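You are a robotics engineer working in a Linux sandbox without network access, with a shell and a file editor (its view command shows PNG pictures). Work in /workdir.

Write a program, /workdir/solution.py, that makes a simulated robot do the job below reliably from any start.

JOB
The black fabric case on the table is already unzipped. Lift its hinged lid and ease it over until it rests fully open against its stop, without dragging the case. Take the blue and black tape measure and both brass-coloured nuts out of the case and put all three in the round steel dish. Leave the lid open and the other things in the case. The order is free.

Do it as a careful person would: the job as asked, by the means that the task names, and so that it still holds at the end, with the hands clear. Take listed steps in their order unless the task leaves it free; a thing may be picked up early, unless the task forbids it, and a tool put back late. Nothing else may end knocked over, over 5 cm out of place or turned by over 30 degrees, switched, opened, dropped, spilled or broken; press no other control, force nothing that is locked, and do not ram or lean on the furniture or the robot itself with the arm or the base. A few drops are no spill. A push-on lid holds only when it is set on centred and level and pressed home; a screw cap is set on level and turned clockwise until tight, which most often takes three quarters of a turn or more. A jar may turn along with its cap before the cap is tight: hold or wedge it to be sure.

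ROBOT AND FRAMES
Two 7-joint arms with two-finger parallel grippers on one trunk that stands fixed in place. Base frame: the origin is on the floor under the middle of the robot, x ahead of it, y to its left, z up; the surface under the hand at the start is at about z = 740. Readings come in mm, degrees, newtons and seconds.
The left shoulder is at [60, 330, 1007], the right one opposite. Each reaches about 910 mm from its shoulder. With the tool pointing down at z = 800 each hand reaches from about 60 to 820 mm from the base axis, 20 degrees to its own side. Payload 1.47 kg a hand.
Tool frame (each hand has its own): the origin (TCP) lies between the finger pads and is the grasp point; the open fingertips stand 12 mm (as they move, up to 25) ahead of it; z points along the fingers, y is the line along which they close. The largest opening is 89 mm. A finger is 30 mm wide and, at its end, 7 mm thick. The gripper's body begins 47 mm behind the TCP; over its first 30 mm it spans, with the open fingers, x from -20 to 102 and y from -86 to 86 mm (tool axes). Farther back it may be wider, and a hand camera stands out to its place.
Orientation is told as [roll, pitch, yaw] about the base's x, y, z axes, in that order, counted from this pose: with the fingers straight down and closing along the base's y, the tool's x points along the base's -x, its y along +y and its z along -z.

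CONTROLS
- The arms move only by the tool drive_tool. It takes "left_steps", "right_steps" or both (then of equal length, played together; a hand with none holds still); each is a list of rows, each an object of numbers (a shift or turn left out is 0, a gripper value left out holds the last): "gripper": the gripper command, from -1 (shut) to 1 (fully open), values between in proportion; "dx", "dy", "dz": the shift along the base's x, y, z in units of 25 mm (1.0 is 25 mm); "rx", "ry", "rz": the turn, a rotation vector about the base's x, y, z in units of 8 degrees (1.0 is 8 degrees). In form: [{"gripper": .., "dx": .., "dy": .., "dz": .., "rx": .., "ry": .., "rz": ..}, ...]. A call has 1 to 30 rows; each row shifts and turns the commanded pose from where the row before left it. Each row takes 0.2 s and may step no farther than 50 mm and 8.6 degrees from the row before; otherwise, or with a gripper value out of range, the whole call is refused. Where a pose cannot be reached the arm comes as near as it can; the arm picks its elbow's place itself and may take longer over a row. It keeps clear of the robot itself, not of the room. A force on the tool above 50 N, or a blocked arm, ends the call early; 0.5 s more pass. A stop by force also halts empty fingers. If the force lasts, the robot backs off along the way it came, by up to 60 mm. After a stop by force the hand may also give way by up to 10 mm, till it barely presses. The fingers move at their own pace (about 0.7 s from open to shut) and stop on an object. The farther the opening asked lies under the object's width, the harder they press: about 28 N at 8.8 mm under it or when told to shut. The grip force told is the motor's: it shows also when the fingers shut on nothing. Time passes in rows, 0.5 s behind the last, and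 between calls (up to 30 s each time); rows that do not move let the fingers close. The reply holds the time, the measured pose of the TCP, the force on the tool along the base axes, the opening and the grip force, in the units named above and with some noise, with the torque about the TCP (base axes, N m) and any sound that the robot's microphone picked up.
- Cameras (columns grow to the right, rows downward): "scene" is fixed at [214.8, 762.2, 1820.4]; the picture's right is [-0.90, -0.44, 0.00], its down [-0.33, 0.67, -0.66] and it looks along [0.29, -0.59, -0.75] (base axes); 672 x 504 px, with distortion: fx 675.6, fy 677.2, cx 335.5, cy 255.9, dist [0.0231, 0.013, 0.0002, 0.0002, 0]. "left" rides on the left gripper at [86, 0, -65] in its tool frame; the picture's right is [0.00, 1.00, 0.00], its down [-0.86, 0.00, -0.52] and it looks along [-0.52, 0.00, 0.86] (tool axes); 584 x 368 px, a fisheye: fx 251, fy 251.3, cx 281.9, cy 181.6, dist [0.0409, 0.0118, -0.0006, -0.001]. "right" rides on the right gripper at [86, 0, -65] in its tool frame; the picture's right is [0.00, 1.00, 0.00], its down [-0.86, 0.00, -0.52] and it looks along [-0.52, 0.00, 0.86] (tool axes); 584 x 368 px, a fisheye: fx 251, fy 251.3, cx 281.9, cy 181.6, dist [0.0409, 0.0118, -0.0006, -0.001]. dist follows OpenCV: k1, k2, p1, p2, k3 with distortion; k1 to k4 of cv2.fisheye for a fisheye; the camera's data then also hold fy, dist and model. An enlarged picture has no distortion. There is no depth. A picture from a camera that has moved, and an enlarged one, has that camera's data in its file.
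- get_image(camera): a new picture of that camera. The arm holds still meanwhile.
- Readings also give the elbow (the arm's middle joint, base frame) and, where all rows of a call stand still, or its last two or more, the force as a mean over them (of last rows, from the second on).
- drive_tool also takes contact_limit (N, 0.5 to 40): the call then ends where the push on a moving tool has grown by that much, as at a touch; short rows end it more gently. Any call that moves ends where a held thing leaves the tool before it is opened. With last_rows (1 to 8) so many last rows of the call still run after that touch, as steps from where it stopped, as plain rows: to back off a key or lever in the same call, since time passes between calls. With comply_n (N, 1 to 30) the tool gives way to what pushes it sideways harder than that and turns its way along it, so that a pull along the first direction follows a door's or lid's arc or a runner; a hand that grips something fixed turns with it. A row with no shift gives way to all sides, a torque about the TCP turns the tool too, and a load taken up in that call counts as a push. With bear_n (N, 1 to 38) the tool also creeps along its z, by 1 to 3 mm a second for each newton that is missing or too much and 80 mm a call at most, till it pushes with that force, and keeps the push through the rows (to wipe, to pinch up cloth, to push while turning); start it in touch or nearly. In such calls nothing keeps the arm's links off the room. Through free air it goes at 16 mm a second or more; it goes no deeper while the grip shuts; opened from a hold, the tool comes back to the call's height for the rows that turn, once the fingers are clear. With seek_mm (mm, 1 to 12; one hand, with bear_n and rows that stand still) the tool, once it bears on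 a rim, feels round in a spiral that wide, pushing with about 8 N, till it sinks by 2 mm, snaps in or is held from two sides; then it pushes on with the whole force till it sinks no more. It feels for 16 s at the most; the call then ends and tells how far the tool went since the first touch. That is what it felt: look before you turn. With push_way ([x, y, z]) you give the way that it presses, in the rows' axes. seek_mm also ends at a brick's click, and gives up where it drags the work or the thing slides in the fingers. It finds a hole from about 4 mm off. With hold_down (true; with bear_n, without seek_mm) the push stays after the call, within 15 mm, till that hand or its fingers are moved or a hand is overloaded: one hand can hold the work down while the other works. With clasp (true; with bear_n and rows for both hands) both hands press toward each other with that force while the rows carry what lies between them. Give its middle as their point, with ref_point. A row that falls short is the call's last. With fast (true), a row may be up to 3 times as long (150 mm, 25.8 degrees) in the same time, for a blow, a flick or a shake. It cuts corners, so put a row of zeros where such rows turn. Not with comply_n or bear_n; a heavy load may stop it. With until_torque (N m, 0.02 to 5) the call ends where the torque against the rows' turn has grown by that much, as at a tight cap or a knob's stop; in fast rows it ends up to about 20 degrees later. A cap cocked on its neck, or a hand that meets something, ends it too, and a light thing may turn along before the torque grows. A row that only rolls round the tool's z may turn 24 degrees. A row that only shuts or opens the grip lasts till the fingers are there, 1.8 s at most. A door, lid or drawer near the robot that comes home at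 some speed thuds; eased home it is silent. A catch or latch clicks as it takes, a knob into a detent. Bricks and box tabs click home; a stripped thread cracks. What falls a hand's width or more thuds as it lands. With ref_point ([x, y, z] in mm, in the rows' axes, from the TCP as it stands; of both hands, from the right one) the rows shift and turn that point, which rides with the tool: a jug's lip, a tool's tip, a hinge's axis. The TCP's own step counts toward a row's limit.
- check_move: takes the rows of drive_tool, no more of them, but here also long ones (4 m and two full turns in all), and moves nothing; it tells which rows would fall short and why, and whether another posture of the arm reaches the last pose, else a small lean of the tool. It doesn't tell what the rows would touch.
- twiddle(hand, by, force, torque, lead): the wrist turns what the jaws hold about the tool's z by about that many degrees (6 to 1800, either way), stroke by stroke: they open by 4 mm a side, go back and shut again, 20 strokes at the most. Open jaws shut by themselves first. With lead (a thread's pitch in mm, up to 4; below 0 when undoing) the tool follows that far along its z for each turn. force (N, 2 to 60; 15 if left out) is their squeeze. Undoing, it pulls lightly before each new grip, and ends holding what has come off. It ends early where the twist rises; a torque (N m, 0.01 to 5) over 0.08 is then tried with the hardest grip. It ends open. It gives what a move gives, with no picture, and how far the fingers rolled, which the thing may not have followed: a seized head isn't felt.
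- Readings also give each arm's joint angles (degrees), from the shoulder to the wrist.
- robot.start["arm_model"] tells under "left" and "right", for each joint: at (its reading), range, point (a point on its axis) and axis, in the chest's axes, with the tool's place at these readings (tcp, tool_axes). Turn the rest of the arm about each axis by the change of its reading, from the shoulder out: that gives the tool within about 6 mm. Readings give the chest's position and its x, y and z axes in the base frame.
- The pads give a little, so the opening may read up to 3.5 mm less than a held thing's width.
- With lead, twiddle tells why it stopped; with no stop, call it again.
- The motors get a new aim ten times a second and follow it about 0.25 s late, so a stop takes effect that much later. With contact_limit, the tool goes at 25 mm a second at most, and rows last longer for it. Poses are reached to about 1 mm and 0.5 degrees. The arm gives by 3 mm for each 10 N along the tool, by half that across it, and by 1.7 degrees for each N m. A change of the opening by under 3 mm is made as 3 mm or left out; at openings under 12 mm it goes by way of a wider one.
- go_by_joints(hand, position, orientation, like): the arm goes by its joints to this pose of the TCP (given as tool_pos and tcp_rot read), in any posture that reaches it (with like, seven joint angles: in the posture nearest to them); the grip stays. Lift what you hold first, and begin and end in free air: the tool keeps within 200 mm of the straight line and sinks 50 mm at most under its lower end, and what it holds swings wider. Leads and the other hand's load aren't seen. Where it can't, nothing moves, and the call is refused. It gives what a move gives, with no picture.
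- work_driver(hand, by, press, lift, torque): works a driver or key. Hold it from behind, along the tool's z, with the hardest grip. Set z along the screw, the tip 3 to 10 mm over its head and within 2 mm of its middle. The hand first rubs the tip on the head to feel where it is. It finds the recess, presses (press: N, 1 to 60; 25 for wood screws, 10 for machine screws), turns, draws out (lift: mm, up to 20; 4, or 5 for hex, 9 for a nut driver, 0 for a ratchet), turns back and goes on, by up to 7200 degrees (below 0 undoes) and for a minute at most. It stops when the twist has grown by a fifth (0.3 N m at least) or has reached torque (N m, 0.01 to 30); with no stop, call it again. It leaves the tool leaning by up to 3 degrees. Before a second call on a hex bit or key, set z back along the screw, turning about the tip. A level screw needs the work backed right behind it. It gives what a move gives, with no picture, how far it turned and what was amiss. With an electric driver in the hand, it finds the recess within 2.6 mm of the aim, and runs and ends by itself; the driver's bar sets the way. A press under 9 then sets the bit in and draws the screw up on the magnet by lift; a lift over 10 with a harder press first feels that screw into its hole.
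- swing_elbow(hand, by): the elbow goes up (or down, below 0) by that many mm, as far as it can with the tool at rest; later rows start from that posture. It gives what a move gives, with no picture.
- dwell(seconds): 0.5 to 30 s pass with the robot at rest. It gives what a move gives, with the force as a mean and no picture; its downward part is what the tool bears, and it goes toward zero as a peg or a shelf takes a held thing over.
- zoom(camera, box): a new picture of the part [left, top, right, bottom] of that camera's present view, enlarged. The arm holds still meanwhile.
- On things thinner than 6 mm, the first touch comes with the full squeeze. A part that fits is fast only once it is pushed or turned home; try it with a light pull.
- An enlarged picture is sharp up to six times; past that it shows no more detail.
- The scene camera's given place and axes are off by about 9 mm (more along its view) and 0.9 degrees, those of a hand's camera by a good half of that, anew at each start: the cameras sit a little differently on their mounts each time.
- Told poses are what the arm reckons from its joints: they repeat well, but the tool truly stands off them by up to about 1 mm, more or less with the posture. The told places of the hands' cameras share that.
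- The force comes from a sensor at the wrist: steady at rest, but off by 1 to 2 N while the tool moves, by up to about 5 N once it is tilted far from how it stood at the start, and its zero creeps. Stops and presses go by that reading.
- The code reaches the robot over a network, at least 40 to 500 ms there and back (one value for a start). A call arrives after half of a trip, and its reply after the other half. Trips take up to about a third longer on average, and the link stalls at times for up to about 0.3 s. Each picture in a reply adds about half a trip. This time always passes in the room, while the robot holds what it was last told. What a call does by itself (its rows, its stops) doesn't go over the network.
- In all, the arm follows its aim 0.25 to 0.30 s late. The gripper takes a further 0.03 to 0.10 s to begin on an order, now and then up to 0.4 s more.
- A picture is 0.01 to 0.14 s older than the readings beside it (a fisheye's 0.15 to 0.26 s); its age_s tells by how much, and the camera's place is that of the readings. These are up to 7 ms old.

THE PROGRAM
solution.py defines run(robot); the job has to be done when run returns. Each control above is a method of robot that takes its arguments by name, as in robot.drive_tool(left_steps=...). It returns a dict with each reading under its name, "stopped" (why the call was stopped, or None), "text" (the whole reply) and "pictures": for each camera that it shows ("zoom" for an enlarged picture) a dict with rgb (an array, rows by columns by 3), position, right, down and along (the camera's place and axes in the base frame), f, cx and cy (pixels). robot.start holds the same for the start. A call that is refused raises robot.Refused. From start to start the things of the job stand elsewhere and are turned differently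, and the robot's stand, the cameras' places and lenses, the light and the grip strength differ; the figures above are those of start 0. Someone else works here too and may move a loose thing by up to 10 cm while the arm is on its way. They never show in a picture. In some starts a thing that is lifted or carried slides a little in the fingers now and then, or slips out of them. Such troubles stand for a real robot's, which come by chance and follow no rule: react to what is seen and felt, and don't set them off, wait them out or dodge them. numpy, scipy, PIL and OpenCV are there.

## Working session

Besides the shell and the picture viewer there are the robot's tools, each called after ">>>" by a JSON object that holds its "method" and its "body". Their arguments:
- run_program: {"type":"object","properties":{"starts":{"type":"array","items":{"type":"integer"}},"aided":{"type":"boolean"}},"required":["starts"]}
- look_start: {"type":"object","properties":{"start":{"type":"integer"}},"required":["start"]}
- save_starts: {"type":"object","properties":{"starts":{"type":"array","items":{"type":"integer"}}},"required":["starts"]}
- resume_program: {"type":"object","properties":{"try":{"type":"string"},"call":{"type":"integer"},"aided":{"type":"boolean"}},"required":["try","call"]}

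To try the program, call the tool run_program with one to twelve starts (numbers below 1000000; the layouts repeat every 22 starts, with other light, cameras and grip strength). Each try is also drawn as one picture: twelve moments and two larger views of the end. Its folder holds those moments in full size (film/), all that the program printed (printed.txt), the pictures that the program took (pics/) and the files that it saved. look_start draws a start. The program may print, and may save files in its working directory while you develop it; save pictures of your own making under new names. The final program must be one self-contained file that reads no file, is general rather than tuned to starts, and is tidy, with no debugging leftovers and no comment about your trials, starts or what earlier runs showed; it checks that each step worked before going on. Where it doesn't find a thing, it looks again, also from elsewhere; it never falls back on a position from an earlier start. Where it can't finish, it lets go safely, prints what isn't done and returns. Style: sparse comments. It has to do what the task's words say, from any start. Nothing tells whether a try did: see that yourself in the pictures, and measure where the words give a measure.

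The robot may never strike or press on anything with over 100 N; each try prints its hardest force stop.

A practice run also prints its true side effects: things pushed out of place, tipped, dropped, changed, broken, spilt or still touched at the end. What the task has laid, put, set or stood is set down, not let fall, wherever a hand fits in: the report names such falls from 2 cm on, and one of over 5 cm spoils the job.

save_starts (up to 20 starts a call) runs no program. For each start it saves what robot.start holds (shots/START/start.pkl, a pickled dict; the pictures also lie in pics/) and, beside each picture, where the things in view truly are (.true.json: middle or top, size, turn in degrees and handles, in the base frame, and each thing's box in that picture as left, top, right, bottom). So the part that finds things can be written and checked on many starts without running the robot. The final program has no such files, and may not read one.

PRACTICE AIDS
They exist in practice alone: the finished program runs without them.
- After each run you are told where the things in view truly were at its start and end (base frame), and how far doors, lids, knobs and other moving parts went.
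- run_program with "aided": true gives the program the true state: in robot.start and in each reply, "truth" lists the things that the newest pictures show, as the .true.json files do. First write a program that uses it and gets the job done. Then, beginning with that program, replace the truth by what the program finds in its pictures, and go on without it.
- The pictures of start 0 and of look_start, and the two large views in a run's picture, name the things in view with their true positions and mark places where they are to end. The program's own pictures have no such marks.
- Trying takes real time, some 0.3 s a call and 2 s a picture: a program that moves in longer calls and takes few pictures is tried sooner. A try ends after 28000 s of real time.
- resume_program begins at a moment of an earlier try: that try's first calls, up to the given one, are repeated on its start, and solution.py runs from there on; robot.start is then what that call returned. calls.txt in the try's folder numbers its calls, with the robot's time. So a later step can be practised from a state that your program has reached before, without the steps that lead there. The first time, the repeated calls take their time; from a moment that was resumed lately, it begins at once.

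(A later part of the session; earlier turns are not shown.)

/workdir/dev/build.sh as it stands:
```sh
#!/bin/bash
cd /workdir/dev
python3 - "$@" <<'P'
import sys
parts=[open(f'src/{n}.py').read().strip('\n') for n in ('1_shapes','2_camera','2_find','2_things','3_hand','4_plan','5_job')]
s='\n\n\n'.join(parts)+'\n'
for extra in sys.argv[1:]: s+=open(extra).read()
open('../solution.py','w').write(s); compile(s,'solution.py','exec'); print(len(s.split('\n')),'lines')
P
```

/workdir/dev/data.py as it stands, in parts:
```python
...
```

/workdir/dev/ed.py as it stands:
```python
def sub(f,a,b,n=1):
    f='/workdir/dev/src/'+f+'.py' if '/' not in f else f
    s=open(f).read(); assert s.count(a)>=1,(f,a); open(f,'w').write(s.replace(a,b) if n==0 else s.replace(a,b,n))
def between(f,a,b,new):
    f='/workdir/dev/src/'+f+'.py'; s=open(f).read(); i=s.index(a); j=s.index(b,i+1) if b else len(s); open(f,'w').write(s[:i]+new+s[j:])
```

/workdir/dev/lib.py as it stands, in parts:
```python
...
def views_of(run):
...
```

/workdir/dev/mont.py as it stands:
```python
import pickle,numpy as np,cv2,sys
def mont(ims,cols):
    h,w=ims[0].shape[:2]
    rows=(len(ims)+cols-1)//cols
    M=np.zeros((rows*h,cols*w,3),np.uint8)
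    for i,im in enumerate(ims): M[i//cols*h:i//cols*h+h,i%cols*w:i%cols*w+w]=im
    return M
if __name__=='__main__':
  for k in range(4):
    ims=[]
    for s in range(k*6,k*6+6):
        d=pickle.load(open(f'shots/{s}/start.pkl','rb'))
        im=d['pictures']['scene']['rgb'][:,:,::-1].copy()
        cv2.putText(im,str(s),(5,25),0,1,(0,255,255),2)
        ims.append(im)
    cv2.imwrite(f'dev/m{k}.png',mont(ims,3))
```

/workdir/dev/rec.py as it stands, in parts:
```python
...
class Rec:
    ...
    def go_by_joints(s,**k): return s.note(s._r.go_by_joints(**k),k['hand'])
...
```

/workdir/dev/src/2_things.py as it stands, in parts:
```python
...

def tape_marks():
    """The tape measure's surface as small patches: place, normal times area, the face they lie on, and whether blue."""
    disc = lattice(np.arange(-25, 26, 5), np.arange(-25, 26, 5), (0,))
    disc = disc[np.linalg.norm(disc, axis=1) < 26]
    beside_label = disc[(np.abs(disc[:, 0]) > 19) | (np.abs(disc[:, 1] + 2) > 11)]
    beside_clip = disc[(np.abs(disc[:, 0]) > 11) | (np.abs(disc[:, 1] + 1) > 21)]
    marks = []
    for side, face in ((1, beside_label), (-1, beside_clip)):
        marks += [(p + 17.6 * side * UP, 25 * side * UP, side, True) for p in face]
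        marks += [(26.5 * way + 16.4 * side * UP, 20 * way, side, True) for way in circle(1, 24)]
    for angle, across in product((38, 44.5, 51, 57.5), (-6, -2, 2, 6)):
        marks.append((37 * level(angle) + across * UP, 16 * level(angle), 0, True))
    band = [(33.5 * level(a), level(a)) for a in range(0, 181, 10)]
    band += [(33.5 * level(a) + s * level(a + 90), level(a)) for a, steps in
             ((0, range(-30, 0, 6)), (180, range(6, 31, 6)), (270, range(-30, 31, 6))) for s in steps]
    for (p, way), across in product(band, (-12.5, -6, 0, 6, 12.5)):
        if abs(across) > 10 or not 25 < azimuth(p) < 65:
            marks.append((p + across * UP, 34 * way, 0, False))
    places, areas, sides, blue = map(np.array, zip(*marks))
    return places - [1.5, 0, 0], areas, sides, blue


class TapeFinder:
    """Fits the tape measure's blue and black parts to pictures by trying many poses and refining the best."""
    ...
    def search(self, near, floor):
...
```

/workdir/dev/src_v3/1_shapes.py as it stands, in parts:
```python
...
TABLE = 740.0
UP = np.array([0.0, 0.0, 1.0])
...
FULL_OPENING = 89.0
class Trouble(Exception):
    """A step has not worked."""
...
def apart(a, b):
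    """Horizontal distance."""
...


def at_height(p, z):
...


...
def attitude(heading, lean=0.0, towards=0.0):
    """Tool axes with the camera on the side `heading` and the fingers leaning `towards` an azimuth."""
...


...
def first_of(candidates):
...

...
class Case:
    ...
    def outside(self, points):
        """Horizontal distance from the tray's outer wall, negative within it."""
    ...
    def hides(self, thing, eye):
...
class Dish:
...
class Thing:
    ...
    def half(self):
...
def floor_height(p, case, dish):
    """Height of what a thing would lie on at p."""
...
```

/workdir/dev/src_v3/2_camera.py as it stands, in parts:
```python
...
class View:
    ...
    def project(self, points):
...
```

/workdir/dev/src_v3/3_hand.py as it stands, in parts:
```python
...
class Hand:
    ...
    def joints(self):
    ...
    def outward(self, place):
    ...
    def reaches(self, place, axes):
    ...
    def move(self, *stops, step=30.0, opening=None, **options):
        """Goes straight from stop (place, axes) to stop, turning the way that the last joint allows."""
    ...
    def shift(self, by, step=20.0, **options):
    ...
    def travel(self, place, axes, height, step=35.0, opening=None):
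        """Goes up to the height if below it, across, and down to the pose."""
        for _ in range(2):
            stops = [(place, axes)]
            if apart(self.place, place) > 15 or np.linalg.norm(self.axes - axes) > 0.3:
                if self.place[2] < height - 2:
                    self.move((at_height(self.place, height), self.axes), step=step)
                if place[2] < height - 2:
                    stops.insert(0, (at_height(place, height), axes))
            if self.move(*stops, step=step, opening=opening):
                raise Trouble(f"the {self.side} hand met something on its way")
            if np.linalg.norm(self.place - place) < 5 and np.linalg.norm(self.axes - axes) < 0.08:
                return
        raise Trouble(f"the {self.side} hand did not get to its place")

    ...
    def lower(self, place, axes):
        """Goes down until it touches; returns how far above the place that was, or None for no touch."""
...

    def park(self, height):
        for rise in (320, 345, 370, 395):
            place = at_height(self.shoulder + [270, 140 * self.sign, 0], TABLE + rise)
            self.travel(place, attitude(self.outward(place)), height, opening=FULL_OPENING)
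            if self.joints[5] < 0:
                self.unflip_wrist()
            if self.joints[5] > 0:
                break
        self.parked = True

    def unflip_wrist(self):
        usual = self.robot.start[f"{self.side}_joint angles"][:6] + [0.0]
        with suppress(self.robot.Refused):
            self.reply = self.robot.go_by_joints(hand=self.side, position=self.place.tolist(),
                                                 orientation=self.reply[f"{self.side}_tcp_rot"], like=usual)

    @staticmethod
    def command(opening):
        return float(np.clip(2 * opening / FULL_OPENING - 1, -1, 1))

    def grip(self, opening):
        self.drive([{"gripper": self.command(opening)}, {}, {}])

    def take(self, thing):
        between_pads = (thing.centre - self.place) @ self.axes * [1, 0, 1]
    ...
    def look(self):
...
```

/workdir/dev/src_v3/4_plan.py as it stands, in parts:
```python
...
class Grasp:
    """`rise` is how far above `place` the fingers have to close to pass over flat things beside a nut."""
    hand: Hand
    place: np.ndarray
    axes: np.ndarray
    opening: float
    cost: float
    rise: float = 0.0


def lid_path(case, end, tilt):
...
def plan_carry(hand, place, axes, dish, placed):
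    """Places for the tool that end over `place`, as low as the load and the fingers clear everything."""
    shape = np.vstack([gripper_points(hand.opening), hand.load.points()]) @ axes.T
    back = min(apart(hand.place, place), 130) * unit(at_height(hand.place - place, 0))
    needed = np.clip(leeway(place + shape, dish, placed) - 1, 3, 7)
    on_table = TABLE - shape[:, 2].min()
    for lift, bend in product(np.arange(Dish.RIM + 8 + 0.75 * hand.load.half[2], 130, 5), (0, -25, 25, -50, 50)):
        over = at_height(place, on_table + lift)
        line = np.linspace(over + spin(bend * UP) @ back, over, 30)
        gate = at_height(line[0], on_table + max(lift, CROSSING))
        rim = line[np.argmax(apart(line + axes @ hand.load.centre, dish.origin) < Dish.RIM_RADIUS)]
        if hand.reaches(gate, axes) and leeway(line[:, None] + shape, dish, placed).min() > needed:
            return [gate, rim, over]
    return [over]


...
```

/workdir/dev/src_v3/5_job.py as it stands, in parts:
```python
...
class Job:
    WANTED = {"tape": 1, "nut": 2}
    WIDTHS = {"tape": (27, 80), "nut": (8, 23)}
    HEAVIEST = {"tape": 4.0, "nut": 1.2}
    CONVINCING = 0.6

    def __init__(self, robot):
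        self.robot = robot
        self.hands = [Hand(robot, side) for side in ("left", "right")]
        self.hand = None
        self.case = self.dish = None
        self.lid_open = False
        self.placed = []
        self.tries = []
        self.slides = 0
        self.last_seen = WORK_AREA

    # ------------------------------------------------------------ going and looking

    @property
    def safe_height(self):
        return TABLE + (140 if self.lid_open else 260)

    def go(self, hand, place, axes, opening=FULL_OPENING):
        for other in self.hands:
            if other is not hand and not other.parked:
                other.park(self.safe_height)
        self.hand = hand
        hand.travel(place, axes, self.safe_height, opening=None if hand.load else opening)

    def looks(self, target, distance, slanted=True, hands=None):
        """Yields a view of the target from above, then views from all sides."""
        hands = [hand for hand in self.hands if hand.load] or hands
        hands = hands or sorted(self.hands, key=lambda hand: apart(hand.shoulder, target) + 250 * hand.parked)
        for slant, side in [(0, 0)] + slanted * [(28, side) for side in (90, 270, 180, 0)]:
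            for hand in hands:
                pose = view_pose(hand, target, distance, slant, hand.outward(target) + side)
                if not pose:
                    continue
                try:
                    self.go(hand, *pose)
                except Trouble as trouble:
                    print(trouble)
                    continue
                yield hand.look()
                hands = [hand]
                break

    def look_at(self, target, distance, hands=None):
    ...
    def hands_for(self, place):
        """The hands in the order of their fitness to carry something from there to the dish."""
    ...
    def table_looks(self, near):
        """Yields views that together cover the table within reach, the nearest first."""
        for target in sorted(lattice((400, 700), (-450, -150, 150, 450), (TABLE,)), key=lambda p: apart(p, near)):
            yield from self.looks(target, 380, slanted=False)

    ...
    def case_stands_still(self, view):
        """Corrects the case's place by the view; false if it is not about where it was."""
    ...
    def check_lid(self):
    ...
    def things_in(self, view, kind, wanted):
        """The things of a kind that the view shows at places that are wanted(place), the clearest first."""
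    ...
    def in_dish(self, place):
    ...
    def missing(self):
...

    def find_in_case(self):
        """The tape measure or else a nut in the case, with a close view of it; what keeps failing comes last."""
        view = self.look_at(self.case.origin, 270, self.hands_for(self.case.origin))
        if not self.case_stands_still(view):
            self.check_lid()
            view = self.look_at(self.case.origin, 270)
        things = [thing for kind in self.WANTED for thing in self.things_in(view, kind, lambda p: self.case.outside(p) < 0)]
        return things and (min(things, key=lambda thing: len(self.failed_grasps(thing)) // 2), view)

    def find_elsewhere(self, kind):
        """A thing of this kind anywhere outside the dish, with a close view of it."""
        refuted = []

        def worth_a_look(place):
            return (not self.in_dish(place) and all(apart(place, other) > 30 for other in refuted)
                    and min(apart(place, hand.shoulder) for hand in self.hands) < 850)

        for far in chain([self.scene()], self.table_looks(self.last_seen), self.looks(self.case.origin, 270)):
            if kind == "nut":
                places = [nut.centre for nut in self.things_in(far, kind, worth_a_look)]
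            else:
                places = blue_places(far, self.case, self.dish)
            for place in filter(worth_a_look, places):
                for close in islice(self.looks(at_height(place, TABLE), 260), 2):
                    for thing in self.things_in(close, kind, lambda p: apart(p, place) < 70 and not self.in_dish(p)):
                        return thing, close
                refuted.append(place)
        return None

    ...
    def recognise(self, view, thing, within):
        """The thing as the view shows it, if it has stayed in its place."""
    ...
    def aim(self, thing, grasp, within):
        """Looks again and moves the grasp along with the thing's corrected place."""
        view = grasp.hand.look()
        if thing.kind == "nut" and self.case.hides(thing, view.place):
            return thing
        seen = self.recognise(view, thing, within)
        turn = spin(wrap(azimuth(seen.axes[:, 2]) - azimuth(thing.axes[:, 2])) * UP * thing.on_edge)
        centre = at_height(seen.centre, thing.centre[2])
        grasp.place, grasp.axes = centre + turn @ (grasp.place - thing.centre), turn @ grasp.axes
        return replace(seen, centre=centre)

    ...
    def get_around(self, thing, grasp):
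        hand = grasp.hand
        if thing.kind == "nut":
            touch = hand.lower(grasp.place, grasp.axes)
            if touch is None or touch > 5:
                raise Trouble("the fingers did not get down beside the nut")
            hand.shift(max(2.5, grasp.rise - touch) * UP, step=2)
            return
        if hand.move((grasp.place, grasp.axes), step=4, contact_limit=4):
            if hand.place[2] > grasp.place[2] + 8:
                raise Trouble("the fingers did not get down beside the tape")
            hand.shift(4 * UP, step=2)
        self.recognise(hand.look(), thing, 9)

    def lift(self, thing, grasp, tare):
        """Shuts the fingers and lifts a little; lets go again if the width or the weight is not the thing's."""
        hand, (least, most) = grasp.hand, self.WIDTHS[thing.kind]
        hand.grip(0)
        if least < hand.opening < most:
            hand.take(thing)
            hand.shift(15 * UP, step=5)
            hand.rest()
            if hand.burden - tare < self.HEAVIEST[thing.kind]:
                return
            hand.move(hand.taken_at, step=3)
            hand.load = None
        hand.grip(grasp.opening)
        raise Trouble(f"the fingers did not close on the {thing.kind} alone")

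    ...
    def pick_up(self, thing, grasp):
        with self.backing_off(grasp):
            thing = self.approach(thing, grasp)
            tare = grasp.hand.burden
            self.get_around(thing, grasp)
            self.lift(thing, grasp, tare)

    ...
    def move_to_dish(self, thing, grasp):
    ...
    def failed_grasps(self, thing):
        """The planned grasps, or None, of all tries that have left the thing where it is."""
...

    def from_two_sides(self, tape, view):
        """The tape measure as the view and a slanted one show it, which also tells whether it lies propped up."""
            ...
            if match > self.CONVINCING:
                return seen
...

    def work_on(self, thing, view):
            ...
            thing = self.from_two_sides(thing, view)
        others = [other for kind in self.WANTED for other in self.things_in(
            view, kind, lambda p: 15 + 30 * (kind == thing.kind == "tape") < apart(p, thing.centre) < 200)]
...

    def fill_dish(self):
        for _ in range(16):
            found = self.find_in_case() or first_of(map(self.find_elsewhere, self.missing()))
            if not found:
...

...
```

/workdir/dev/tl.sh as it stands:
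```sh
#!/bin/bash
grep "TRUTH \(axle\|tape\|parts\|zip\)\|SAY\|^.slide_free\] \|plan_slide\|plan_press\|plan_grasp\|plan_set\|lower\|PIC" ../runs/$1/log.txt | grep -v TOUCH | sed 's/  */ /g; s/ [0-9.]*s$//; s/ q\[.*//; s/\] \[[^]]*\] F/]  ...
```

```bash
cd /workdir/dev; cp src_v3/2_things.py src/2_things.py; python3 - <<'P'
from ed import *
# hand
between('3_hand','''    def park(self, height):''','''    @staticmethod''','''    def park(self, height):
        for rise in (320, 345, 370, 395):
            place = at_height(self.shoulder + [270, 140 * self.sign, 0], TABLE + rise)
            self.travel(place, attitude(self.outward(place)), height, opening=FULL_OPENING)
            if self.contorted:
                self.resume_posture()
            if not self.contorted:
                break
        self.parked = True

    def resume_posture(self):
        usual = self.robot.start[f"{self.side}_joint angles"][:6] + [0.0]
        with suppress(self.robot.Refused):
            self.reply = self.robot.go_by_joints(hand=self.side, position=self.place.tolist(),
                                                 orientation=self.reply[f"{self.side}_tcp_rot"], like=usual)

''')
sub('3_hand','''    @property
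    def burden(self):
        return -self.reply[f"{self.side}_contact_force"][2]
''','''    @property
    def contorted(self):
        """Whether the wrist, with the fingers pointing down, is flipped or bent near its limit."""
        return not 0 < self.joints[5] < 112

    @property
    def force(self):
        return np.array(self.reply[f"{self.side}_contact_force"], float)
''')
sub('3_hand','''            if self.move(*stops, step=step, opening=opening):''','''            if self.move(*stops, step=step, opening=opening) or np.linalg.norm(self.force) > 15:''')
sub('5_job','if hand.burden - tare < self.HEAVIEST','if tare - hand.force[2] < self.HEAVIEST')
sub('5_job','tare = grasp.hand.burden','tare = grasp.hand.force[2]')
# plan
sub('4_plan','''    """`rise` is how far above `place` the fingers have to close to pass over flat things beside a nut."""''','''    """`rise` is how far above `place` the fingers close to pass over flat things; a `blind` grasp is not aimed anew."""''')
sub('4_plan','''    rise: float = 0.0
''','''    rise: float = 0.0
    blind: bool = False
''')
sub('4_plan','''    for lift, bend in product(np.arange(Dish.RIM + 8 + 0.75 * hand.load.half[2], 130, 5), (0, -25, 25, -50, 50)):''','''    tape_lies_about = all(thing.kind != "tape" for thing in [hand.load] + placed)
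    least = 100 if tape_lies_about else Dish.RIM + 8 + 0.75 * hand.load.half[2]
    for lift, bend in product(np.arange(least, 130, 5), (0, -25, 25, -50, 50)):''')
# things
sub('2_things','''def tape_marks():''','''def triangulate(nut, view, candidates, other):
    """The nut where its ray meets that of a candidate in the other view, or None; it may lie on top of something."""
    heights = nut.centre[2] + np.arange(70.0)[:, None]
    line = view.at_height(view.project(nut.centre), heights)
    misses = [apart(line, other.at_height(other.project(seen.centre), heights)) for seen in candidates]
    miss = np.min(misses + [np.full(len(line), np.inf)], axis=0)
    rise = np.argmin(miss + 0.05 * np.arange(len(line)))
    return replace(nut, centre=line[rise * (rise > 8)]) if miss[rise] < 4 else None


def tape_marks():''')
# job
between('5_job','''    def find_in_case(self):''','''    def find_elsewhere''','''    def next_thing(self):
        """A thing to move, with a close view of it: first the tape measure, which is in the way, unless it keeps failing."""
        view = self.look_at(self.case.origin, 270, self.hands_for(self.case.origin))
        if not self.case_stands_still(view):
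            self.check_lid()
            view = self.look_at(self.case.origin, 270)
        for kind in sorted(self.WANTED, key=lambda kind: self.efforts[kind] // (5 * self.WANTED[kind])):
            self.efforts[kind] += kind in self.missing()
            things = self.things_in(view, kind, lambda p: self.case.outside(p) < 0)
            if things:
                return min(things, key=lambda thing: len(self.failed_grasps(thing)) // 2), view
            if kind in self.missing():
                found = self.find_elsewhere(kind)
                if found:
                    return found
                self.efforts[kind] += 5 * self.WANTED[kind]
        return None

''')
sub('5_job','''        self.tries = []
''','''        self.tries = []
        self.efforts = dict.fromkeys(self.WANTED, 0)
''')
sub('5_job','''            found = self.find_in_case() or first_of(map(self.find_elsewhere, self.missing()))''','''            found = self.next_thing()''')
sub('5_job','''        view = grasp.hand.look()
        if thing.kind == "nut" and self.case.hides(thing, view.place):''','''        view = grasp.hand.look()
        if grasp.blind or thing.kind == "nut" and self.case.hides(thing, view.place):''')
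sub('5_job','''            touch = hand.lower(grasp.place, grasp.axes)
            if touch is None or touch > 5:
                raise Trouble("the fingers did not get down beside the nut")
            hand.shift(max(2.5, grasp.rise - touch) * UP, step=2)
            return''','''            touch = hand.lower(grasp.place, grasp.axes)
            if touch is None:
                hand.move((grasp.place, grasp.axes), step=2)
            elif touch < 5:
                hand.shift(max(2.5, grasp.rise - touch) * UP, step=2)
            else:
                raise Trouble("the fingers did not get down beside the nut")
            return''')
sub('5_job','''        self.recognise(hand.look(), thing, 9)
''','''        if not grasp.blind:
            self.recognise(hand.look(), thing, 9)
''')
between('5_job','''    def from_two_sides(self, tape, view):''','''        others = [other for kind''','''    def from_two_sides(self, thing, view):
        """The thing as the view and a slanted one show it, which also tells whether it lies propped up."""
        for other in islice(self.looks(at_height(thing.centre, TABLE), 270), 1, 3):
            if thing.kind == "nut":
                seen = triangulate(thing, view, self.things_in(other, "nut", lambda p: True), other)
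            else:
                seen, match = TapeFinder([view, other]).search(thing.centre, floor_height(thing.centre, self.case, self.dish))
                seen = match > self.CONVINCING and seen
            if seen:
                return seen
        return thing

    def work_on(self, thing, view):
        """Moves the thing to the dish, or, if it is a nut that is hemmed in, onto free floor."""
        self.last_seen, failed = thing.centre, self.failed_grasps(thing)
        if len(failed) > (thing.kind == "nut"):
            thing = self.from_two_sides(thing, view)
''')
sub('5_job','''            self.slides = 0
            self.move_to_dish(thing, grasp)''','''            self.slides = 0
            self.move_to_dish(thing, replace(grasp, blind=len(failed) % 3 == 2))''')
P
sed -i 's/find_in_case/next_thing/' *.sh; sed -n '/def failed_grasps/,/def work(/p' src/5_job.py
```

```text
    def failed_grasps(self, thing):
        """The planned grasps, or None, of all tries that have left the thing where it is."""
        return [grasp for old, grasp in self.tries if old.kind == thing.kind and apart(old.centre, thing.centre) < 20]

    def from_two_sides(self, thing, view):
        """The thing as the view and a slanted one show it, which also tells whether it lies propped up."""
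        for other in islice(self.looks(at_height(thing.centre, TABLE), 270), 1, 3):
            if thing.kind == "nut":
                seen = triangulate(thing, view, self.things_in(other, "nut", lambda p: True), other)
            else:
                seen, match = TapeFinder([view, other]).search(thing.centre, floor_height(thing.centre, self.case, self.dish))
                seen = match > self.CONVINCING and seen
            if seen:
                return seen
        return thing

    def work_on(self, thing, view):
        """Moves the thing to the dish, or, if it is a nut that is hemmed in, onto free floor."""
        self.last_seen, failed = thing.centre, self.failed_grasps(thing)
        if len(failed) > (thing.kind == "nut"):
            thing = self.from_two_sides(thing, view)
        others = [other for kind in self.WANTED for other in self.things_in(
            view, kind, lambda p: 15 + 30 * (kind == thing.kind == "tape") < apart(p, thing.centre) < 200)]
        obstacles = [self.case, self.dish] + others
        clutter = clutter_around(view, thing, obstacles)
        grasp = first_of(plan_grasp(hand, thing, obstacles, clutter, failed) for hand in self.hands_for(thing.centre))
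        self.tries.append((thing, grasp))
        if thing.kind == "nut" and (not grasp or len(failed) > 2) and self.slides < 4:
            self.slides += 1
            self.slide_free(thing, obstacles, clutter)
        elif grasp:
            self.slides = 0
            self.move_to_dish(thing, replace(grasp, blind=len(failed) % 3 == 2))
        else:
            raise Trouble(f"no hand can grasp the {thing.kind}")

    def fill_dish(self):
        for _ in range(16):
            found = self.next_thing()
            if not found:
                return
            try:
                self.work_on(*found)
            except Trouble as trouble:
                print(trouble)

    # ------------------------------------------------------------ the whole

    def work(self):
```

```bash
cd /workdir/dev; python3 - <<'P'
from ed import *
sub('5_job','''    CONVINCING = 0.6
''','''    CONVINCING = 0.6
    ABOVE, AROUND = [(0, 0)], [(28, side) for side in (90, 270, 180, 0)]
''')
sub('5_job','''    def looks(self, target, distance, slanted=True, hands=None):
        """Yields a view of the target from above, then views from all sides."""''','''    def looks(self, target, distance, ways=ABOVE + AROUND, hands=None):
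        """Yields a view of the target for each of the ways (slant, side) that a hand reaches."""''')
sub('5_job','for slant, side in [(0, 0)] + slanted * [(28, side) for side in (90, 270, 180, 0)]:','for slant, side in ways:')
sub('5_job','self.looks(target, 380, slanted=False)','self.looks(target, 380, self.ABOVE)')
between('5_job','''    def from_two_sides(self, thing, view):''','''    def work_on''','')
sub('5_job','''    def find_elsewhere(self, kind):''','''    def from_two_sides(self, thing, view):
        """The thing as the view and a slanted one show it, which tells its height too; None if they do not agree."""
        for other in islice(self.looks(at_height(thing.centre, TABLE), 270, self.AROUND[1:]), 2):
            if thing.kind == "nut":
                seen = triangulate(thing, view, self.things_in(other, "nut", lambda p: True), other)
            else:
                seen, match = TapeFinder([view, other]).search(thing.centre, floor_height(thing.centre, self.case, self.dish))
                seen = seen if match > self.CONVINCING else None
            if seen:
                return seen
        return None

    def find_elsewhere(self, kind):''')
sub('5_job','''            thing = self.from_two_sides(thing, view)
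''','''            thing = self.from_two_sides(thing, view) or thing
''')
sub('5_job','''                    for thing in self.things_in(close, kind, lambda p: apart(p, place) < 70 and not self.in_dish(p)):
                        return thing, close
''','''                    for thing in self.things_in(close, kind, lambda p: apart(p, place) < 70 and not self.in_dish(p)):
                        if confirmed := self.from_two_sides(thing, close):
                            return confirmed, close
''')
P
R=../runs/020_start64; python3 view.py $R/p85_* $R/p86_* -c 2 -s 1.2; R=020_start69; python3 - <<'P'
from lib import *
for run,a,b in (('020_start64','p85_','p86_'),('020_start64','p129_','p130_'),('020_start64','p87_','p88_')):
    P=views_of(run); A,B=([p['view'] for p in P if p['name'].startswith(k)][0] for k in (a,b))
    near=np.array([924,-393,770.]) if a!='p87_' else np.array([383,39,770.])
    print(TapeFinder([A,B]).search(near,740.))
P
```

```text
(Thing(kind='tape', centre=array([ 919.77788054, -389.46124564,  782.43818247]), axes=array([[-0.09693459,  0.04238935,  0.99438767],
       [-0.0964097 ,  0.99399445, -0.05177077],
       [-0.99061034, -0.100887  , -0.0922657 ]])), np.float64(0.3427043951026077))
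(Thing(kind='tape', centre=array([ 919.40162213, -393.5873376 ,  782.13772907]), axes=array([[-0.09731647,  0.06493747,  0.99313274],
       [-0.1173711 ,  0.990157  , -0.07624402],
       [-0.98830842, -0.12398488, -0.0887368 ]])), np.float64(0.3577308233674528))
(Thing(kind='tape', centre=array([383.88902052,  39.87302948, 775.82246482]), axes=array([[ 0.96315172,  0.05946577, -0.26230248],
       [-0.26462832,  0.03522146, -0.96370706],
       [-0.04806891,  0.99760878,  0.04965993]])), np.float64(0.3895857769551091))
```

View /workdir/dev/v.png

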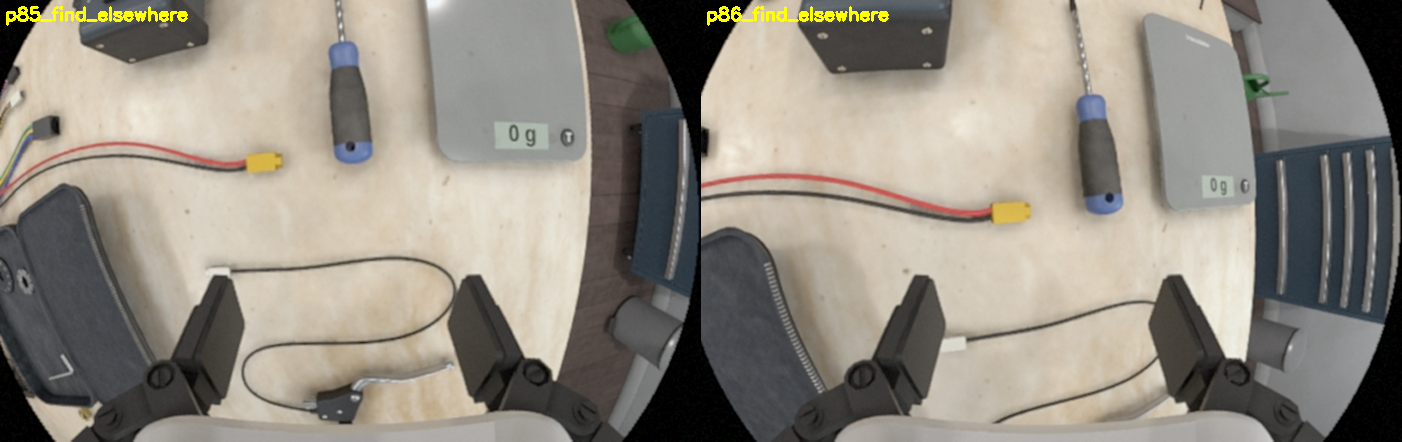

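```bash
cd /workdir/dev; python3 - <<'P'
from ed import *
sub('5_job','''                        if confirmed := self.from_two_sides(thing, close):
                            return confirmed, close
''','''                        confirmed = thing if kind == "nut" else self.from_two_sides(thing, close)
                        if confirmed:
                            return confirmed, close
''')
sub('5_job','''            for place in filter(worth_a_look, places):''','''            for place in filter(worth_a_look, sorted(places, key=lambda p: apart(p, self.last_seen))):''')
P
./build.sh rec.py fault.py
```

```text
1728 lines
```

>>> {"method": "run_program", "body": {"starts": [64,67,68,69,73,74], "aided": true}}

```text
start 64: the program ran to its end; ended at 793 s after 568 calls; force stops 0; side effects: tape measure was dropped, not set down; tape measure was let fall 7 cm into its place; picture: runs/021_start64/film.png
truly, at the start (base frame, mm): case lid middle [726.0, 49.0, 845.0], turned to 49.6 degrees (shut 0.0, open 170.0); tape measure middle [735.0, 90.0, 776.0], turned 10.0 degrees; parts dish middle [282.0, 72.0, 761.0], turned 45.0 degrees; axle nut middle [705.0, 126.0, 748.0], turned -90.0 degrees; axle nut middle [711.0, 51.0, 748.0], turned -70.0 degrees; plus key middle [566.0, 296.0, 785.0], slid to -0.0 (shut 0.0, open 2.0); power key middle [553.0, 294.0, 771.0], slid to -0.0 (shut 0.0, open 2.0); handlebar display middle [583.0, 269.0, 767.0], turned -90.0 degrees; minus key middle [540.0, 293.0, 757.0], slid to -0.0 (shut 0.0, open 2.0)
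truly, at the end (base frame, mm): case lid middle [756.0, -89.0, 774.0], turned to 170.0 degrees (shut 0.0, open 170.0); tape measure middle [369.0, 9.0, 756.0], turned 134.0 degrees; parts dish middle [269.0, 77.0, 761.0], turned 43.0 degrees; axle nut middle [291.0, 100.0, 764.0], turned -29.0 degrees; axle nut middle [285.0, 54.0, 759.0], turned 130.0 degrees; display lead middle [573.0, 389.0, 752.0]; plus key middle [566.0, 296.0, 785.0], slid to -0.0 (shut 0.0, open 2.0); power key middle [553.0, 294.0, 771.0], slid to -0.0 (shut 0.0, open 2.0); minus key middle [540.0, 293.0, 757.0], slid to -0.0 (shut 0.0, open 2.0); handlebar display middle [583.0, 269.0, 767.0], turned -90.0 degrees; cut-off brake middle [618.0, -358.0, 756.0], turned -90.0 degrees; throttle grip middle [654.0, 381.0, 760.0], turned to -0.0 degrees (shut 0.0, open 65.0)
truly, parts that move: case lid turns from 0 (shut) to 170 (open) degrees: 49.6 at the start, 49.6 to 170 on the way, 170 at the end; plus key slides from 0 (shut) to 2 (open) mm: -0 at the start, -0 to -0 on the way, -0 at the end; power key slides from 0 (shut) to 2 (open) mm: -0 at the start, -0 to -0 on the way, -0 at the end; minus key slides from 0 (shut) to 2 (open) mm: -0 at the start, -0 to -0 on the way, -0 at the end; right clamp screw turns from 0 (shut) to 360 (open) degrees: -0 at the start, -0 to -0 on the way, -0 at the end; zip slider slides from 0 (shut) to 197 (open) mm: 197 at the start, 197 to 197 on the way, 197 at the end; right clamp band turns from 0 (shut) to 15 (open) degrees: 0 at the start, 0 to 0 on the way, 0 at the end; left clamp screw turns from 0 (shut) to 360 (open) degrees: 0 at the start, 0 to 0 on the way, 0 at the end
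FAULT tape 0.45
the tape slipped out of the fingers
the tape is not where it was
the tape is not where it was
FAULT nut 0.74
the nut slipped out of the fingers
the nut is not where it was
FAULT nut 0.47
the nut slipped out of the fingers
the nut is not where it was
the nut is not where it was
Not done: 1 x tape not in the dish

start 67: the program ran to its end; ended at 703 s after 415 calls; force stops 0; side effects: axle nut was dropped, not set down; axle nut was let fall 7 cm into its place; picture: runs/021_start67/film.png
truly, at the start (base frame, mm): case lid middle [776.0, 98.0, 845.0], turned to 49.6 degrees (shut 0.0, open 170.0); tape measure middle [785.0, 139.0, 776.0], turned 10.0 degrees; parts dish middle [473.0, -108.0, 761.0], turned 40.0 degrees; axle nut middle [755.0, 176.0, 748.0], turned -90.0 degrees; axle nut middle [761.0, 100.0, 748.0], turned -70.0 degrees; plus key middle [616.0, 346.0, 785.0], slid to -0.0 (shut 0.0, open 2.0); power key middle [603.0, 344.0, 771.0], slid to -0.0 (shut 0.0, open 2.0)
truly, at the end (base frame, mm): case lid middle [801.0, -60.0, 774.0], turned to 170.0 degrees (shut 0.0, open 170.0); tape measure middle [478.0, -129.0, 770.0], turned -40.0 degrees; parts dish middle [473.0, -108.0, 761.0], turned 40.0 degrees; axle nut middle [670.0, -99.0, 750.0], turned 138.0 degrees; axle nut middle [454.0, -74.0, 759.0], turned -33.0 degrees; plus key middle [616.0, 346.0, 785.0], slid to -0.0 (shut 0.0, open 2.0); power key middle [603.0, 344.0, 771.0], slid to -0.0 (shut 0.0, open 2.0); minus key middle [590.0, 342.0, 757.0], slid to -0.0 (shut 0.0, open 2.0); display lead middle [623.0, 439.0, 752.0]; handlebar display middle [633.0, 319.0, 767.0], turned -90.0 degrees
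truly, parts that move: case lid turns from 0 (shut) to 170 (open) degrees: 49.6 at the start, 49.6 to 170 on the way, 170 at the end; plus key slides from 0 (shut) to 2 (open) mm: -0 at the start, -0 to -0 on the way, -0 at the end; power key slides from 0 (shut) to 2 (open) mm: -0 at the start, -0 to -0 on the way, -0 at the end; minus key slides from 0 (shut) to 2 (open) mm: -0 at the start, -0 to -0 on the way, -0 at the end; right clamp screw turns from 0 (shut) to 360 (open) degrees: -0 at the start, -0 to -0 on the way, -0 at the end; zip slider slides from 0 (shut) to 197 (open) mm: 197 at the start, 197 to 197 on the way, 197 at the end; left clamp screw turns from 0 (shut) to 360 (open) degrees: 0 at the start, 0 to 0 on the way, 0 at the end; cut-off lever turns from 0 (shut) to 26 (open) degrees: -0 at the start, -0 to -0 on the way, -0 at the end
FAULT tape 0.24
the tape slipped out of the fingers
FAULT nut 0.45
the nut slipped out of the fingers
the nut is not where it was
FAULT nut 0.92
the nut slipped out of the fingers
the nut is not where it was
Not done: 1 x nut not in the dish

start 68: the program ran to its end; ended at 345 s after 251 calls; force stops 0; side effects: none; picture: runs/021_start68/film.png
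truly, at the start (base frame, mm): case lid middle [776.0, 98.0, 845.0], turned to 49.6 degrees (shut 0.0, open 170.0); tape measure middle [785.0, 139.0, 776.0], turned 10.0 degrees; parts dish middle [463.0, -33.0, 761.0], turned -92.0 degrees; axle nut middle [755.0, 176.0, 748.0], turned -90.0 degrees; axle nut middle [761.0, 100.0, 748.0], turned -70.0 degrees
truly, at the end (base frame, mm): case lid middle [806.0, -40.0, 774.0], turned to 170.0 degrees (shut 0.0, open 170.0); tape measure middle [478.0, -43.0, 770.0], turned 49.0 degrees; parts dish middle [463.0, -33.0, 761.0], turned -91.0 degrees; axle nut middle [422.0, -31.0, 759.0], turned -153.0 degrees; axle nut middle [438.0, 0.0, 759.0], turned 167.0 degrees; plus key middle [616.0, 346.0, 785.0], slid to -0.0 (shut 0.0, open 2.0); power key middle [603.0, 344.0, 771.0], slid to -0.0 (shut 0.0, open 2.0); minus key middle [590.0, 342.0, 757.0], slid to -0.0 (shut 0.0, open 2.0); display lead middle [623.0, 439.0, 752.0]; handlebar display middle [633.0, 319.0, 767.0], turned -90.0 degrees
truly, parts that move: case lid turns from 0 (shut) to 170 (open) degrees: 49.6 at the start, 49.6 to 170 on the way, 170 at the end; plus key slides from 0 (shut) to 2 (open) mm: -0 at the start, -0 to -0 on the way, -0 at the end; power key slides from 0 (shut) to 2 (open) mm: -0 at the start, -0 to -0 on the way, -0 at the end; minus key slides from 0 (shut) to 2 (open) mm: -0 at the start, -0 to -0 on the way, -0 at the end; right clamp screw turns from 0 (shut) to 360 (open) degrees: -0 at the start, -0 to -0 on the way, -0 at the end; zip slider slides from 0 (shut) to 197 (open) mm: 197 at the start, 197 to 197 on the way, 197 at the end; left clamp screw turns from 0 (shut) to 360 (open) degrees: 0 at the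 start, 0 to 0 on the way, 0 at the end; right clamp band turns from 0 (shut) to 15 (open) degrees: 0 at the start, 0 to 0 on the way, 0 at the end
FAULT tape 0.22
the tape slipped out of the fingers
the nut is not where it was
FAULT nut 0.62
the nut slipped out of the fingers
FAULT nut 0.78
the nut slipped out of the fingers
Done: the lid is open and all three things are in the dish.

start 69: the program ran to its end; ended at 470 s after 319 calls; force stops 0; side effects: none; picture: runs/021_start69/film.png
truly, at the start (base frame, mm): case lid middle [776.0, 99.0, 845.0], turned to 49.6 degrees (shut 0.0, open 170.0); tape measure middle [785.0, 140.0, 776.0], turned 10.0 degrees; parts dish middle [377.0, 166.0, 761.0], turned -115.0 degrees; axle nut middle [755.0, 176.0, 748.0], turned -90.0 degrees; axle nut middle [761.0, 101.0, 748.0], turned -70.0 degrees; plus key middle [616.0, 346.0, 785.0], slid to -0.0 (shut 0.0, open 2.0); power key middle [603.0, 344.0, 771.0], slid to -0.0 (shut 0.0, open 2.0); minus key middle [590.0, 343.0, 757.0], slid to -0.0 (shut 0.0, open 2.0); handlebar display middle [633.0, 319.0, 767.0], turned -90.0 degrees
truly, at the end (base frame, mm): case lid middle [801.0, -40.0, 774.0], turned to 170.0 degrees (shut 0.0, open 170.0); tape measure middle [353.0, 145.0, 787.0], turned -40.0 degrees; parts dish middle [377.0, 166.0, 761.0], turned -115.0 degrees; axle nut middle [412.0, 164.0, 759.0], turned 32.0 degrees; axle nut middle [376.0, 198.0, 759.0], turned -108.0 degrees; plus key middle [617.0, 346.0, 785.0], slid to -0.0 (shut 0.0, open 2.0); power key middle [604.0, 344.0, 771.0], slid to -0.0 (shut 0.0, open 2.0); minus key middle [591.0, 342.0, 757.0], slid to -0.0 (shut 0.0, open 2.0); display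 lead middle [623.0, 439.0, 752.0]; handlebar display middle [634.0, 319.0, 767.0], turned -90.0 degrees
truly, parts that move: case lid turns from 0 (shut) to 170 (open) degrees: 49.6 at the start, 49.6 to 170 on the way, 170 at the end; plus key slides from 0 (shut) to 2 (open) mm: -0 at the start, -0 to -0 on the way, -0 at the end; power key slides from 0 (shut) to 2 (open) mm: -0 at the start, -0 to -0 on the way, -0 at the end; minus key slides from 0 (shut) to 2 (open) mm: -0 at the start, -0 to -0 on the way, -0 at the end; right clamp screw turns from 0 (shut) to 360 (open) degrees: -0 at the start, -0 to -0 on the way, -0 at the end; zip slider slides from 0 (shut) to 197 (open) mm: 197 at the start, 197 to 197.1 on the way, 197.1 at the end; right clamp band turns from 0 (shut) to 15 (open) degrees: 0 at the start, 0 to 0 on the way, 0 at the end; left clamp screw turns from 0 (shut) to 360 (open) degrees: 0 at the start, 0 to 0 on the way, 0 at the end
FAULT tape 0.37
the tape slipped out of the fingers
the nut slipped out of the fingers
FAULT nut 0.64
the nut slipped out of the fingers
FAULT nut 0.37
the nut slipped out of the fingers
the nut slipped out of the fingers
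the fingers did not get down beside the nut
the fingers did not get down beside the nut
the fingers did not get down beside the nut
Done: the lid is open and all three things are in the dish.

start 73: the program ran to its end; ended at 473 s after 329 calls; force stops 0; side effects: none; picture: runs/021_start73/film.png
truly, at the start (base frame, mm): case lid middle [776.0, 98.0, 845.0], turned to 49.6 degrees (shut 0.0, open 170.0); tape measure middle [785.0, 139.0, 776.0], turned 10.0 degrees; parts dish middle [411.0, 292.0, 761.0], turned -121.0 degrees; axle nut middle [755.0, 176.0, 748.0], turned -90.0 degrees; axle nut middle [761.0, 100.0, 748.0], turned -70.0 degrees; plus key middle [616.0, 346.0, 785.0], slid to -0.0 (shut 0.0, open 2.0)
truly, at the end (base frame, mm): case lid middle [809.0, -41.0, 774.0], turned to 170.0 degrees (shut 0.0, open 170.0); tape measure middle [400.0, 292.0, 770.0], turned -98.0 degrees; parts dish middle [412.0, 291.0, 761.0], turned -121.0 degrees; axle nut middle [454.0, 311.0, 764.0], turned -157.0 degrees; axle nut middle [455.0, 280.0, 759.0], turned 54.0 degrees; plus key middle [616.0, 354.0, 785.0], slid to -0.0 (shut 0.0, open 2.0); power key middle [603.0, 350.0, 771.0], slid to -0.0 (shut 0.0, open 2.0); minus key middle [590.0, 347.0, 757.0], slid to -0.0 (shut 0.0, open 2.0); display lead middle [626.0, 444.0, 751.0]; handlebar display middle [635.0, 329.0, 767.0], turned -83.0 degrees
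truly, parts that move: case lid turns from 0 (shut) to 170 (open) degrees: 49.6 at the start, 49.6 to 170 on the way, 170 at the end; plus key slides from 0 (shut) to 2 (open) mm: -0 at the start, -0 to -0 on the way, -0 at the end; minus key slides from 0 (shut) to 2 (open) mm: -0 at the start, -0 to -0 on the way, -0 at the end; power key slides from 0 (shut) to 2 (open) mm: -0 at the start, -0 to -0 on the way, -0 at the end; throttle grip turns from 0 (shut) to 65 (open) degrees: -0 at the start, -0 to -0 on the way, -0 at the end; zip slider slides from 0 (shut) to 197 (open) mm: 197 at the start, 197 to 197 on the way, 197 at the end; right clamp screw turns from 0 (shut) to 360 (open) degrees: -0 at the start, -0 to -0 on the way, -0 at the end; right clamp band turns from 0 (shut) to 15 (open) degrees: 0 at the start, 0 to 0 on the way, 0 at the end
FAULT tape 0.53
the tape slipped out of the fingers
the fingers did not get down beside the tape
FAULT nut 0.37
the nut slipped out of the fingers
FAULT nut 0.48
the nut slipped out of the fingers
the nut slipped out of the fingers
the fingers did not close on the nut alone
the fingers did not close on the nut alone
the fingers did not get down beside the nut
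Done: the lid is open and all three things are in the dish.

start 74: the program ran to its end; ended at 302 s after 181 calls; force stops 0; side effects: kit hex key tipped; kit hex key was pushed out of place; axle nut was dropped, not set down; axle nut was let fall 7 cm into its place; picture: runs/021_start74/film.png
truly, at the start (base frame, mm): case lid middle [776.0, 98.0, 845.0], turned to 49.6 degrees (shut 0.0, open 170.0); tape measure middle [785.0, 139.0, 776.0], turned 10.0 degrees; parts dish middle [509.0, 107.0, 761.0], turned 96.0 degrees; axle nut middle [755.0, 176.0, 748.0], turned -90.0 degrees; axle nut middle [761.0, 100.0, 748.0], turned -70.0 degrees
truly, at the end (base frame, mm): case lid middle [806.0, -40.0, 774.0], turned to 170.0 degrees (shut 0.0, open 170.0); tape measure middle [498.0, 84.0, 787.0], turned -27.0 degrees; parts dish middle [509.0, 107.0, 761.0], turned 96.0 degrees; axle nut middle [522.0, 125.0, 759.0], turned -62.0 degrees; axle nut middle [520.0, 147.0, 759.0], turned 152.0 degrees; plus key middle [616.0, 346.0, 785.0], slid to -0.0 (shut 0.0, open 2.0); power key middle [603.0, 344.0, 771.0], slid to -0.0 (shut 0.0, open 2.0); minus key middle [590.0, 342.0, 757.0], slid to -0.0 (shut 0.0, open 2.0); display lead middle [623.0, 439.0, 752.0]; handlebar display middle [633.0, 319.0, 767.0], turned -90.0 degrees
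truly, parts that move: case lid turns from 0 (shut) to 170 (open) degrees: 49.6 at the start, 49.6 to 170 on the way, 170 at the end; right clamp screw turns from 0 (shut) to 360 (open) degrees: -0 at the start, -0 to -0 on the way, -0 at the end; throttle grip turns from 0 (shut) to 65 (open) degrees: -0 at the start, -0 to -0 on the way, -0 at the end; plus key slides from 0 (shut) to 2 (open) mm: -0 at the start, -0 to -0 on the way, -0 at the end; power key slides from 0 (shut) to 2 (open) mm: -0 at the start, -0 to -0 on the way, -0 at the end; minus key slides from 0 (shut) to 2 (open) mm: -0 at the start, -0 to -0 on the way, -0 at the end; left clamp screw turns from 0 (shut) to 360 (open) degrees: 0 at the start, 0 to 0 on the way, 0 at the end; zip slider slides from 0 (shut) to 197 (open) mm: 197 at the start, 197 to 197 on the way, 197 at the end
FAULT tape 0.43
the tape slipped out of the fingers
FAULT nut 0.5
the nut slipped out of the fingers
FAULT nut 0.94
the nut slipped out of the fingers
Done: the lid is open and all three things are in the dish.
```

```bash
cd /workdir/dev; f(){ grep "PIC\|tape \[\|SAY\|plan_grasp\|TRUTH \(tape\|parts\|kit\|zip\)\|lower\|lift\]" ../runs/$1/log.txt | sed 's/  */ /g; s/ [0-9.]*s$//; s/ q\[.*//' | cut -c1-130 | awk -v a="$2" -v b="$3" '/^ PIC /{n=$2; pic=$2" "$4; next} n>=a && n<=b {print pic, $0; pic=""}'; }; f 021_start64 11 48; echo ======; f 021_start74 11 24
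```

```text
11 next_thing-look_at  TRUTH tape measure [396.0, 29.0, 774.0] -170.0 103 [731.0, 817.0]
14 next_thing-find_elsewhere  tape [tape[389.1, 22.0, 777.3] n106 z[-0.05, 0.98, -0.19], 0.65]
15 find_elsewhere-from_two_sides  tape [tape[396.9, 29.2, 776.2] n-74 z[-1.0, -0.01, -0.01], 0.58]
16 find_elsewhere-from_two_sides  tape [tape[397.5, 28.9, 775.7] n-76 z[-0.98, -0.19, -0.0], 0.71]
  plan_grasp Grasp([397.5, 28.9, 787.7] swing[0.0, 0.0, -0.0] head14 o62 c1.9 r0.0)
17 approach-aim  tape [tape[400.2, 29.3, 775.7] n-76 z[-0.98, -0.19, -0.0], 0.61]
18 approach-aim  tape [tape[400.9, 29.5, 775.7] n-76 z[-0.98, -0.19, -0.0], 0.64]
19 pick_up-get_around  tape [tape[383.8, 23.4, 775.7] n-76 z[-0.98, -0.19, -0.0], 0.26]
 SAY the tape is not where it was
23 next_thing-find_elsewhere  tape [tape[389.9, 22.4, 776.7] n107 z[-0.03, 0.99, -0.16], 0.65]
24 find_elsewhere-from_two_sides  tape [tape[398.4, 29.5, 775.9] n-75 z[-0.98, -0.19, -0.02], 0.60]
25 find_elsewhere-from_two_sides  tape [tape[396.8, 28.4, 775.3] n-75 z[-0.97, -0.24, 0.0], 0.70]
26 from_two_sides  tape [tape[399.1, 30.2, 776.2] n-75 z[-0.99, -0.16, -0.03], 0.60]
27 from_two_sides  tape [tape[396.8, 28.7, 775.7] n-76 z[-0.98, -0.22, -0.02], 0.70]
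  plan_grasp Grasp([396.9, 28.5, 787.7] swing[1.0, 0.0, -0.0] head14 o62 c9.9 r0.0)
28 approach-aim  tape [tape[399.5, 29.9, 775.7] n-76 z[-0.98, -0.22, -0.02], 0.60]
29 approach-aim  tape [tape[402.3, 29.9, 775.7] n-74 z[-0.98, -0.22, -0.02], 0.39]
 SAY the tape is not where it was
33 next_thing-find_elsewhere  tape [tape[384.4, 20.1, 776.3] n109 z[0.02, 0.99, -0.16], 0.52]
42 next_thing-find_elsewhere  tape [tape[925.0, -394.1, 775.2] n93 z[-0.02, 1.0, 0.06], 0.57]
43 next_thing-find_elsewhere  tape [tape[924.6, -396.6, 773.7] n-178 z[0.0, 1.0, 0.01], 0.31]
45 next_thing-find_elsewhere  tape [tape[922.5, -388.6, 776.0] n90 z[-0.03, 0.99, -0.12], 0.50]
46 next_thing-find_elsewhere  tape [tape[920.3, -392.9, 773.5] n177 z[0.0, 1.0, 0.0], 0.26]
======
11 next_thing-look_at  TRUTH tape measure [694.0, 147.0, 776.0] -11.0 1 [743.0, 810.0]
  TRUTH kit hex key [655.0, 108.0, 745.0] -56.0 180 [743.0, 748.0]
  tape [tape[695.3, 148.7, 776.5] n-101 z[0.0, 1.0, 0.0], 0.82]
  plan_grasp Grasp([695.3, 148.7, 788.5] swing[0.0, -0.0, 0.0] head-11 o62 c0.2 r0.0)
12 approach-aim  tape [tape[695.3, 149.7, 776.5] n-105 z[0.0, 1.0, 0.0], 0.82]
13 approach-aim  tape [tape[694.8, 147.2, 776.5] n-99 z[0.0, 1.0, 0.0], 0.93]
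14 pick_up-get_around  tape [tape[693.5, 151.0, 776.5] n-103 z[0.0, 1.0, 0.0], 0.90]
 [pick_up-lift] t131.2 left [694.2, 147.0, 789.3] [0.0, 0.0, 171.5] F[0.0, 0.3, 0.5] w32.0
 [pick_up-lift] t132.5 left [693.7, 147.1, 803.5] [-0.1, 0.0, 171.5] F[-0.2, 0.2, -2.6] w32.0
15 set_down  TRUTH tape measure [498.0, 84.0, 835.0] -27.0 0 [801.0, 869.0]
  lower 0.30
16 take_stock  TRUTH tape measure [498.0, 84.0, 787.0] -27.0 1 [754.0, 821.0]
  tape [tape[500.0, 85.9, 787.0] n-117 z[0.0, 1.0, 0.0], 0.94]
17 next_thing-look_at  plan_grasp Grasp([764.5, 101.5, 771.4] swing[-7.0, -10.0, 0.0] head-33 o44 c6.0 r0.0)
19 approach-aim  lower -1.55
 [pick_up-lift] t169.7 left [764.8, 100.9, 771.9] [-0.1, 11.8, 146.9] F[-0.3, -0.1, -0.1] w21.6
 [pick_up-lift] t171.0 left [764.5, 100.9, 787.6] [-0.1, 11.8, 146.9] F[-0.7, 0.2, -0.3] w21.6
 SAY FAULT nut 0.5
 SAY the nut slipped out of the fingers
20 take_stock  tape [tape[500.1, 85.5, 787.0] n-117 z[0.0, 1.0, 0.0], 0.95]
```

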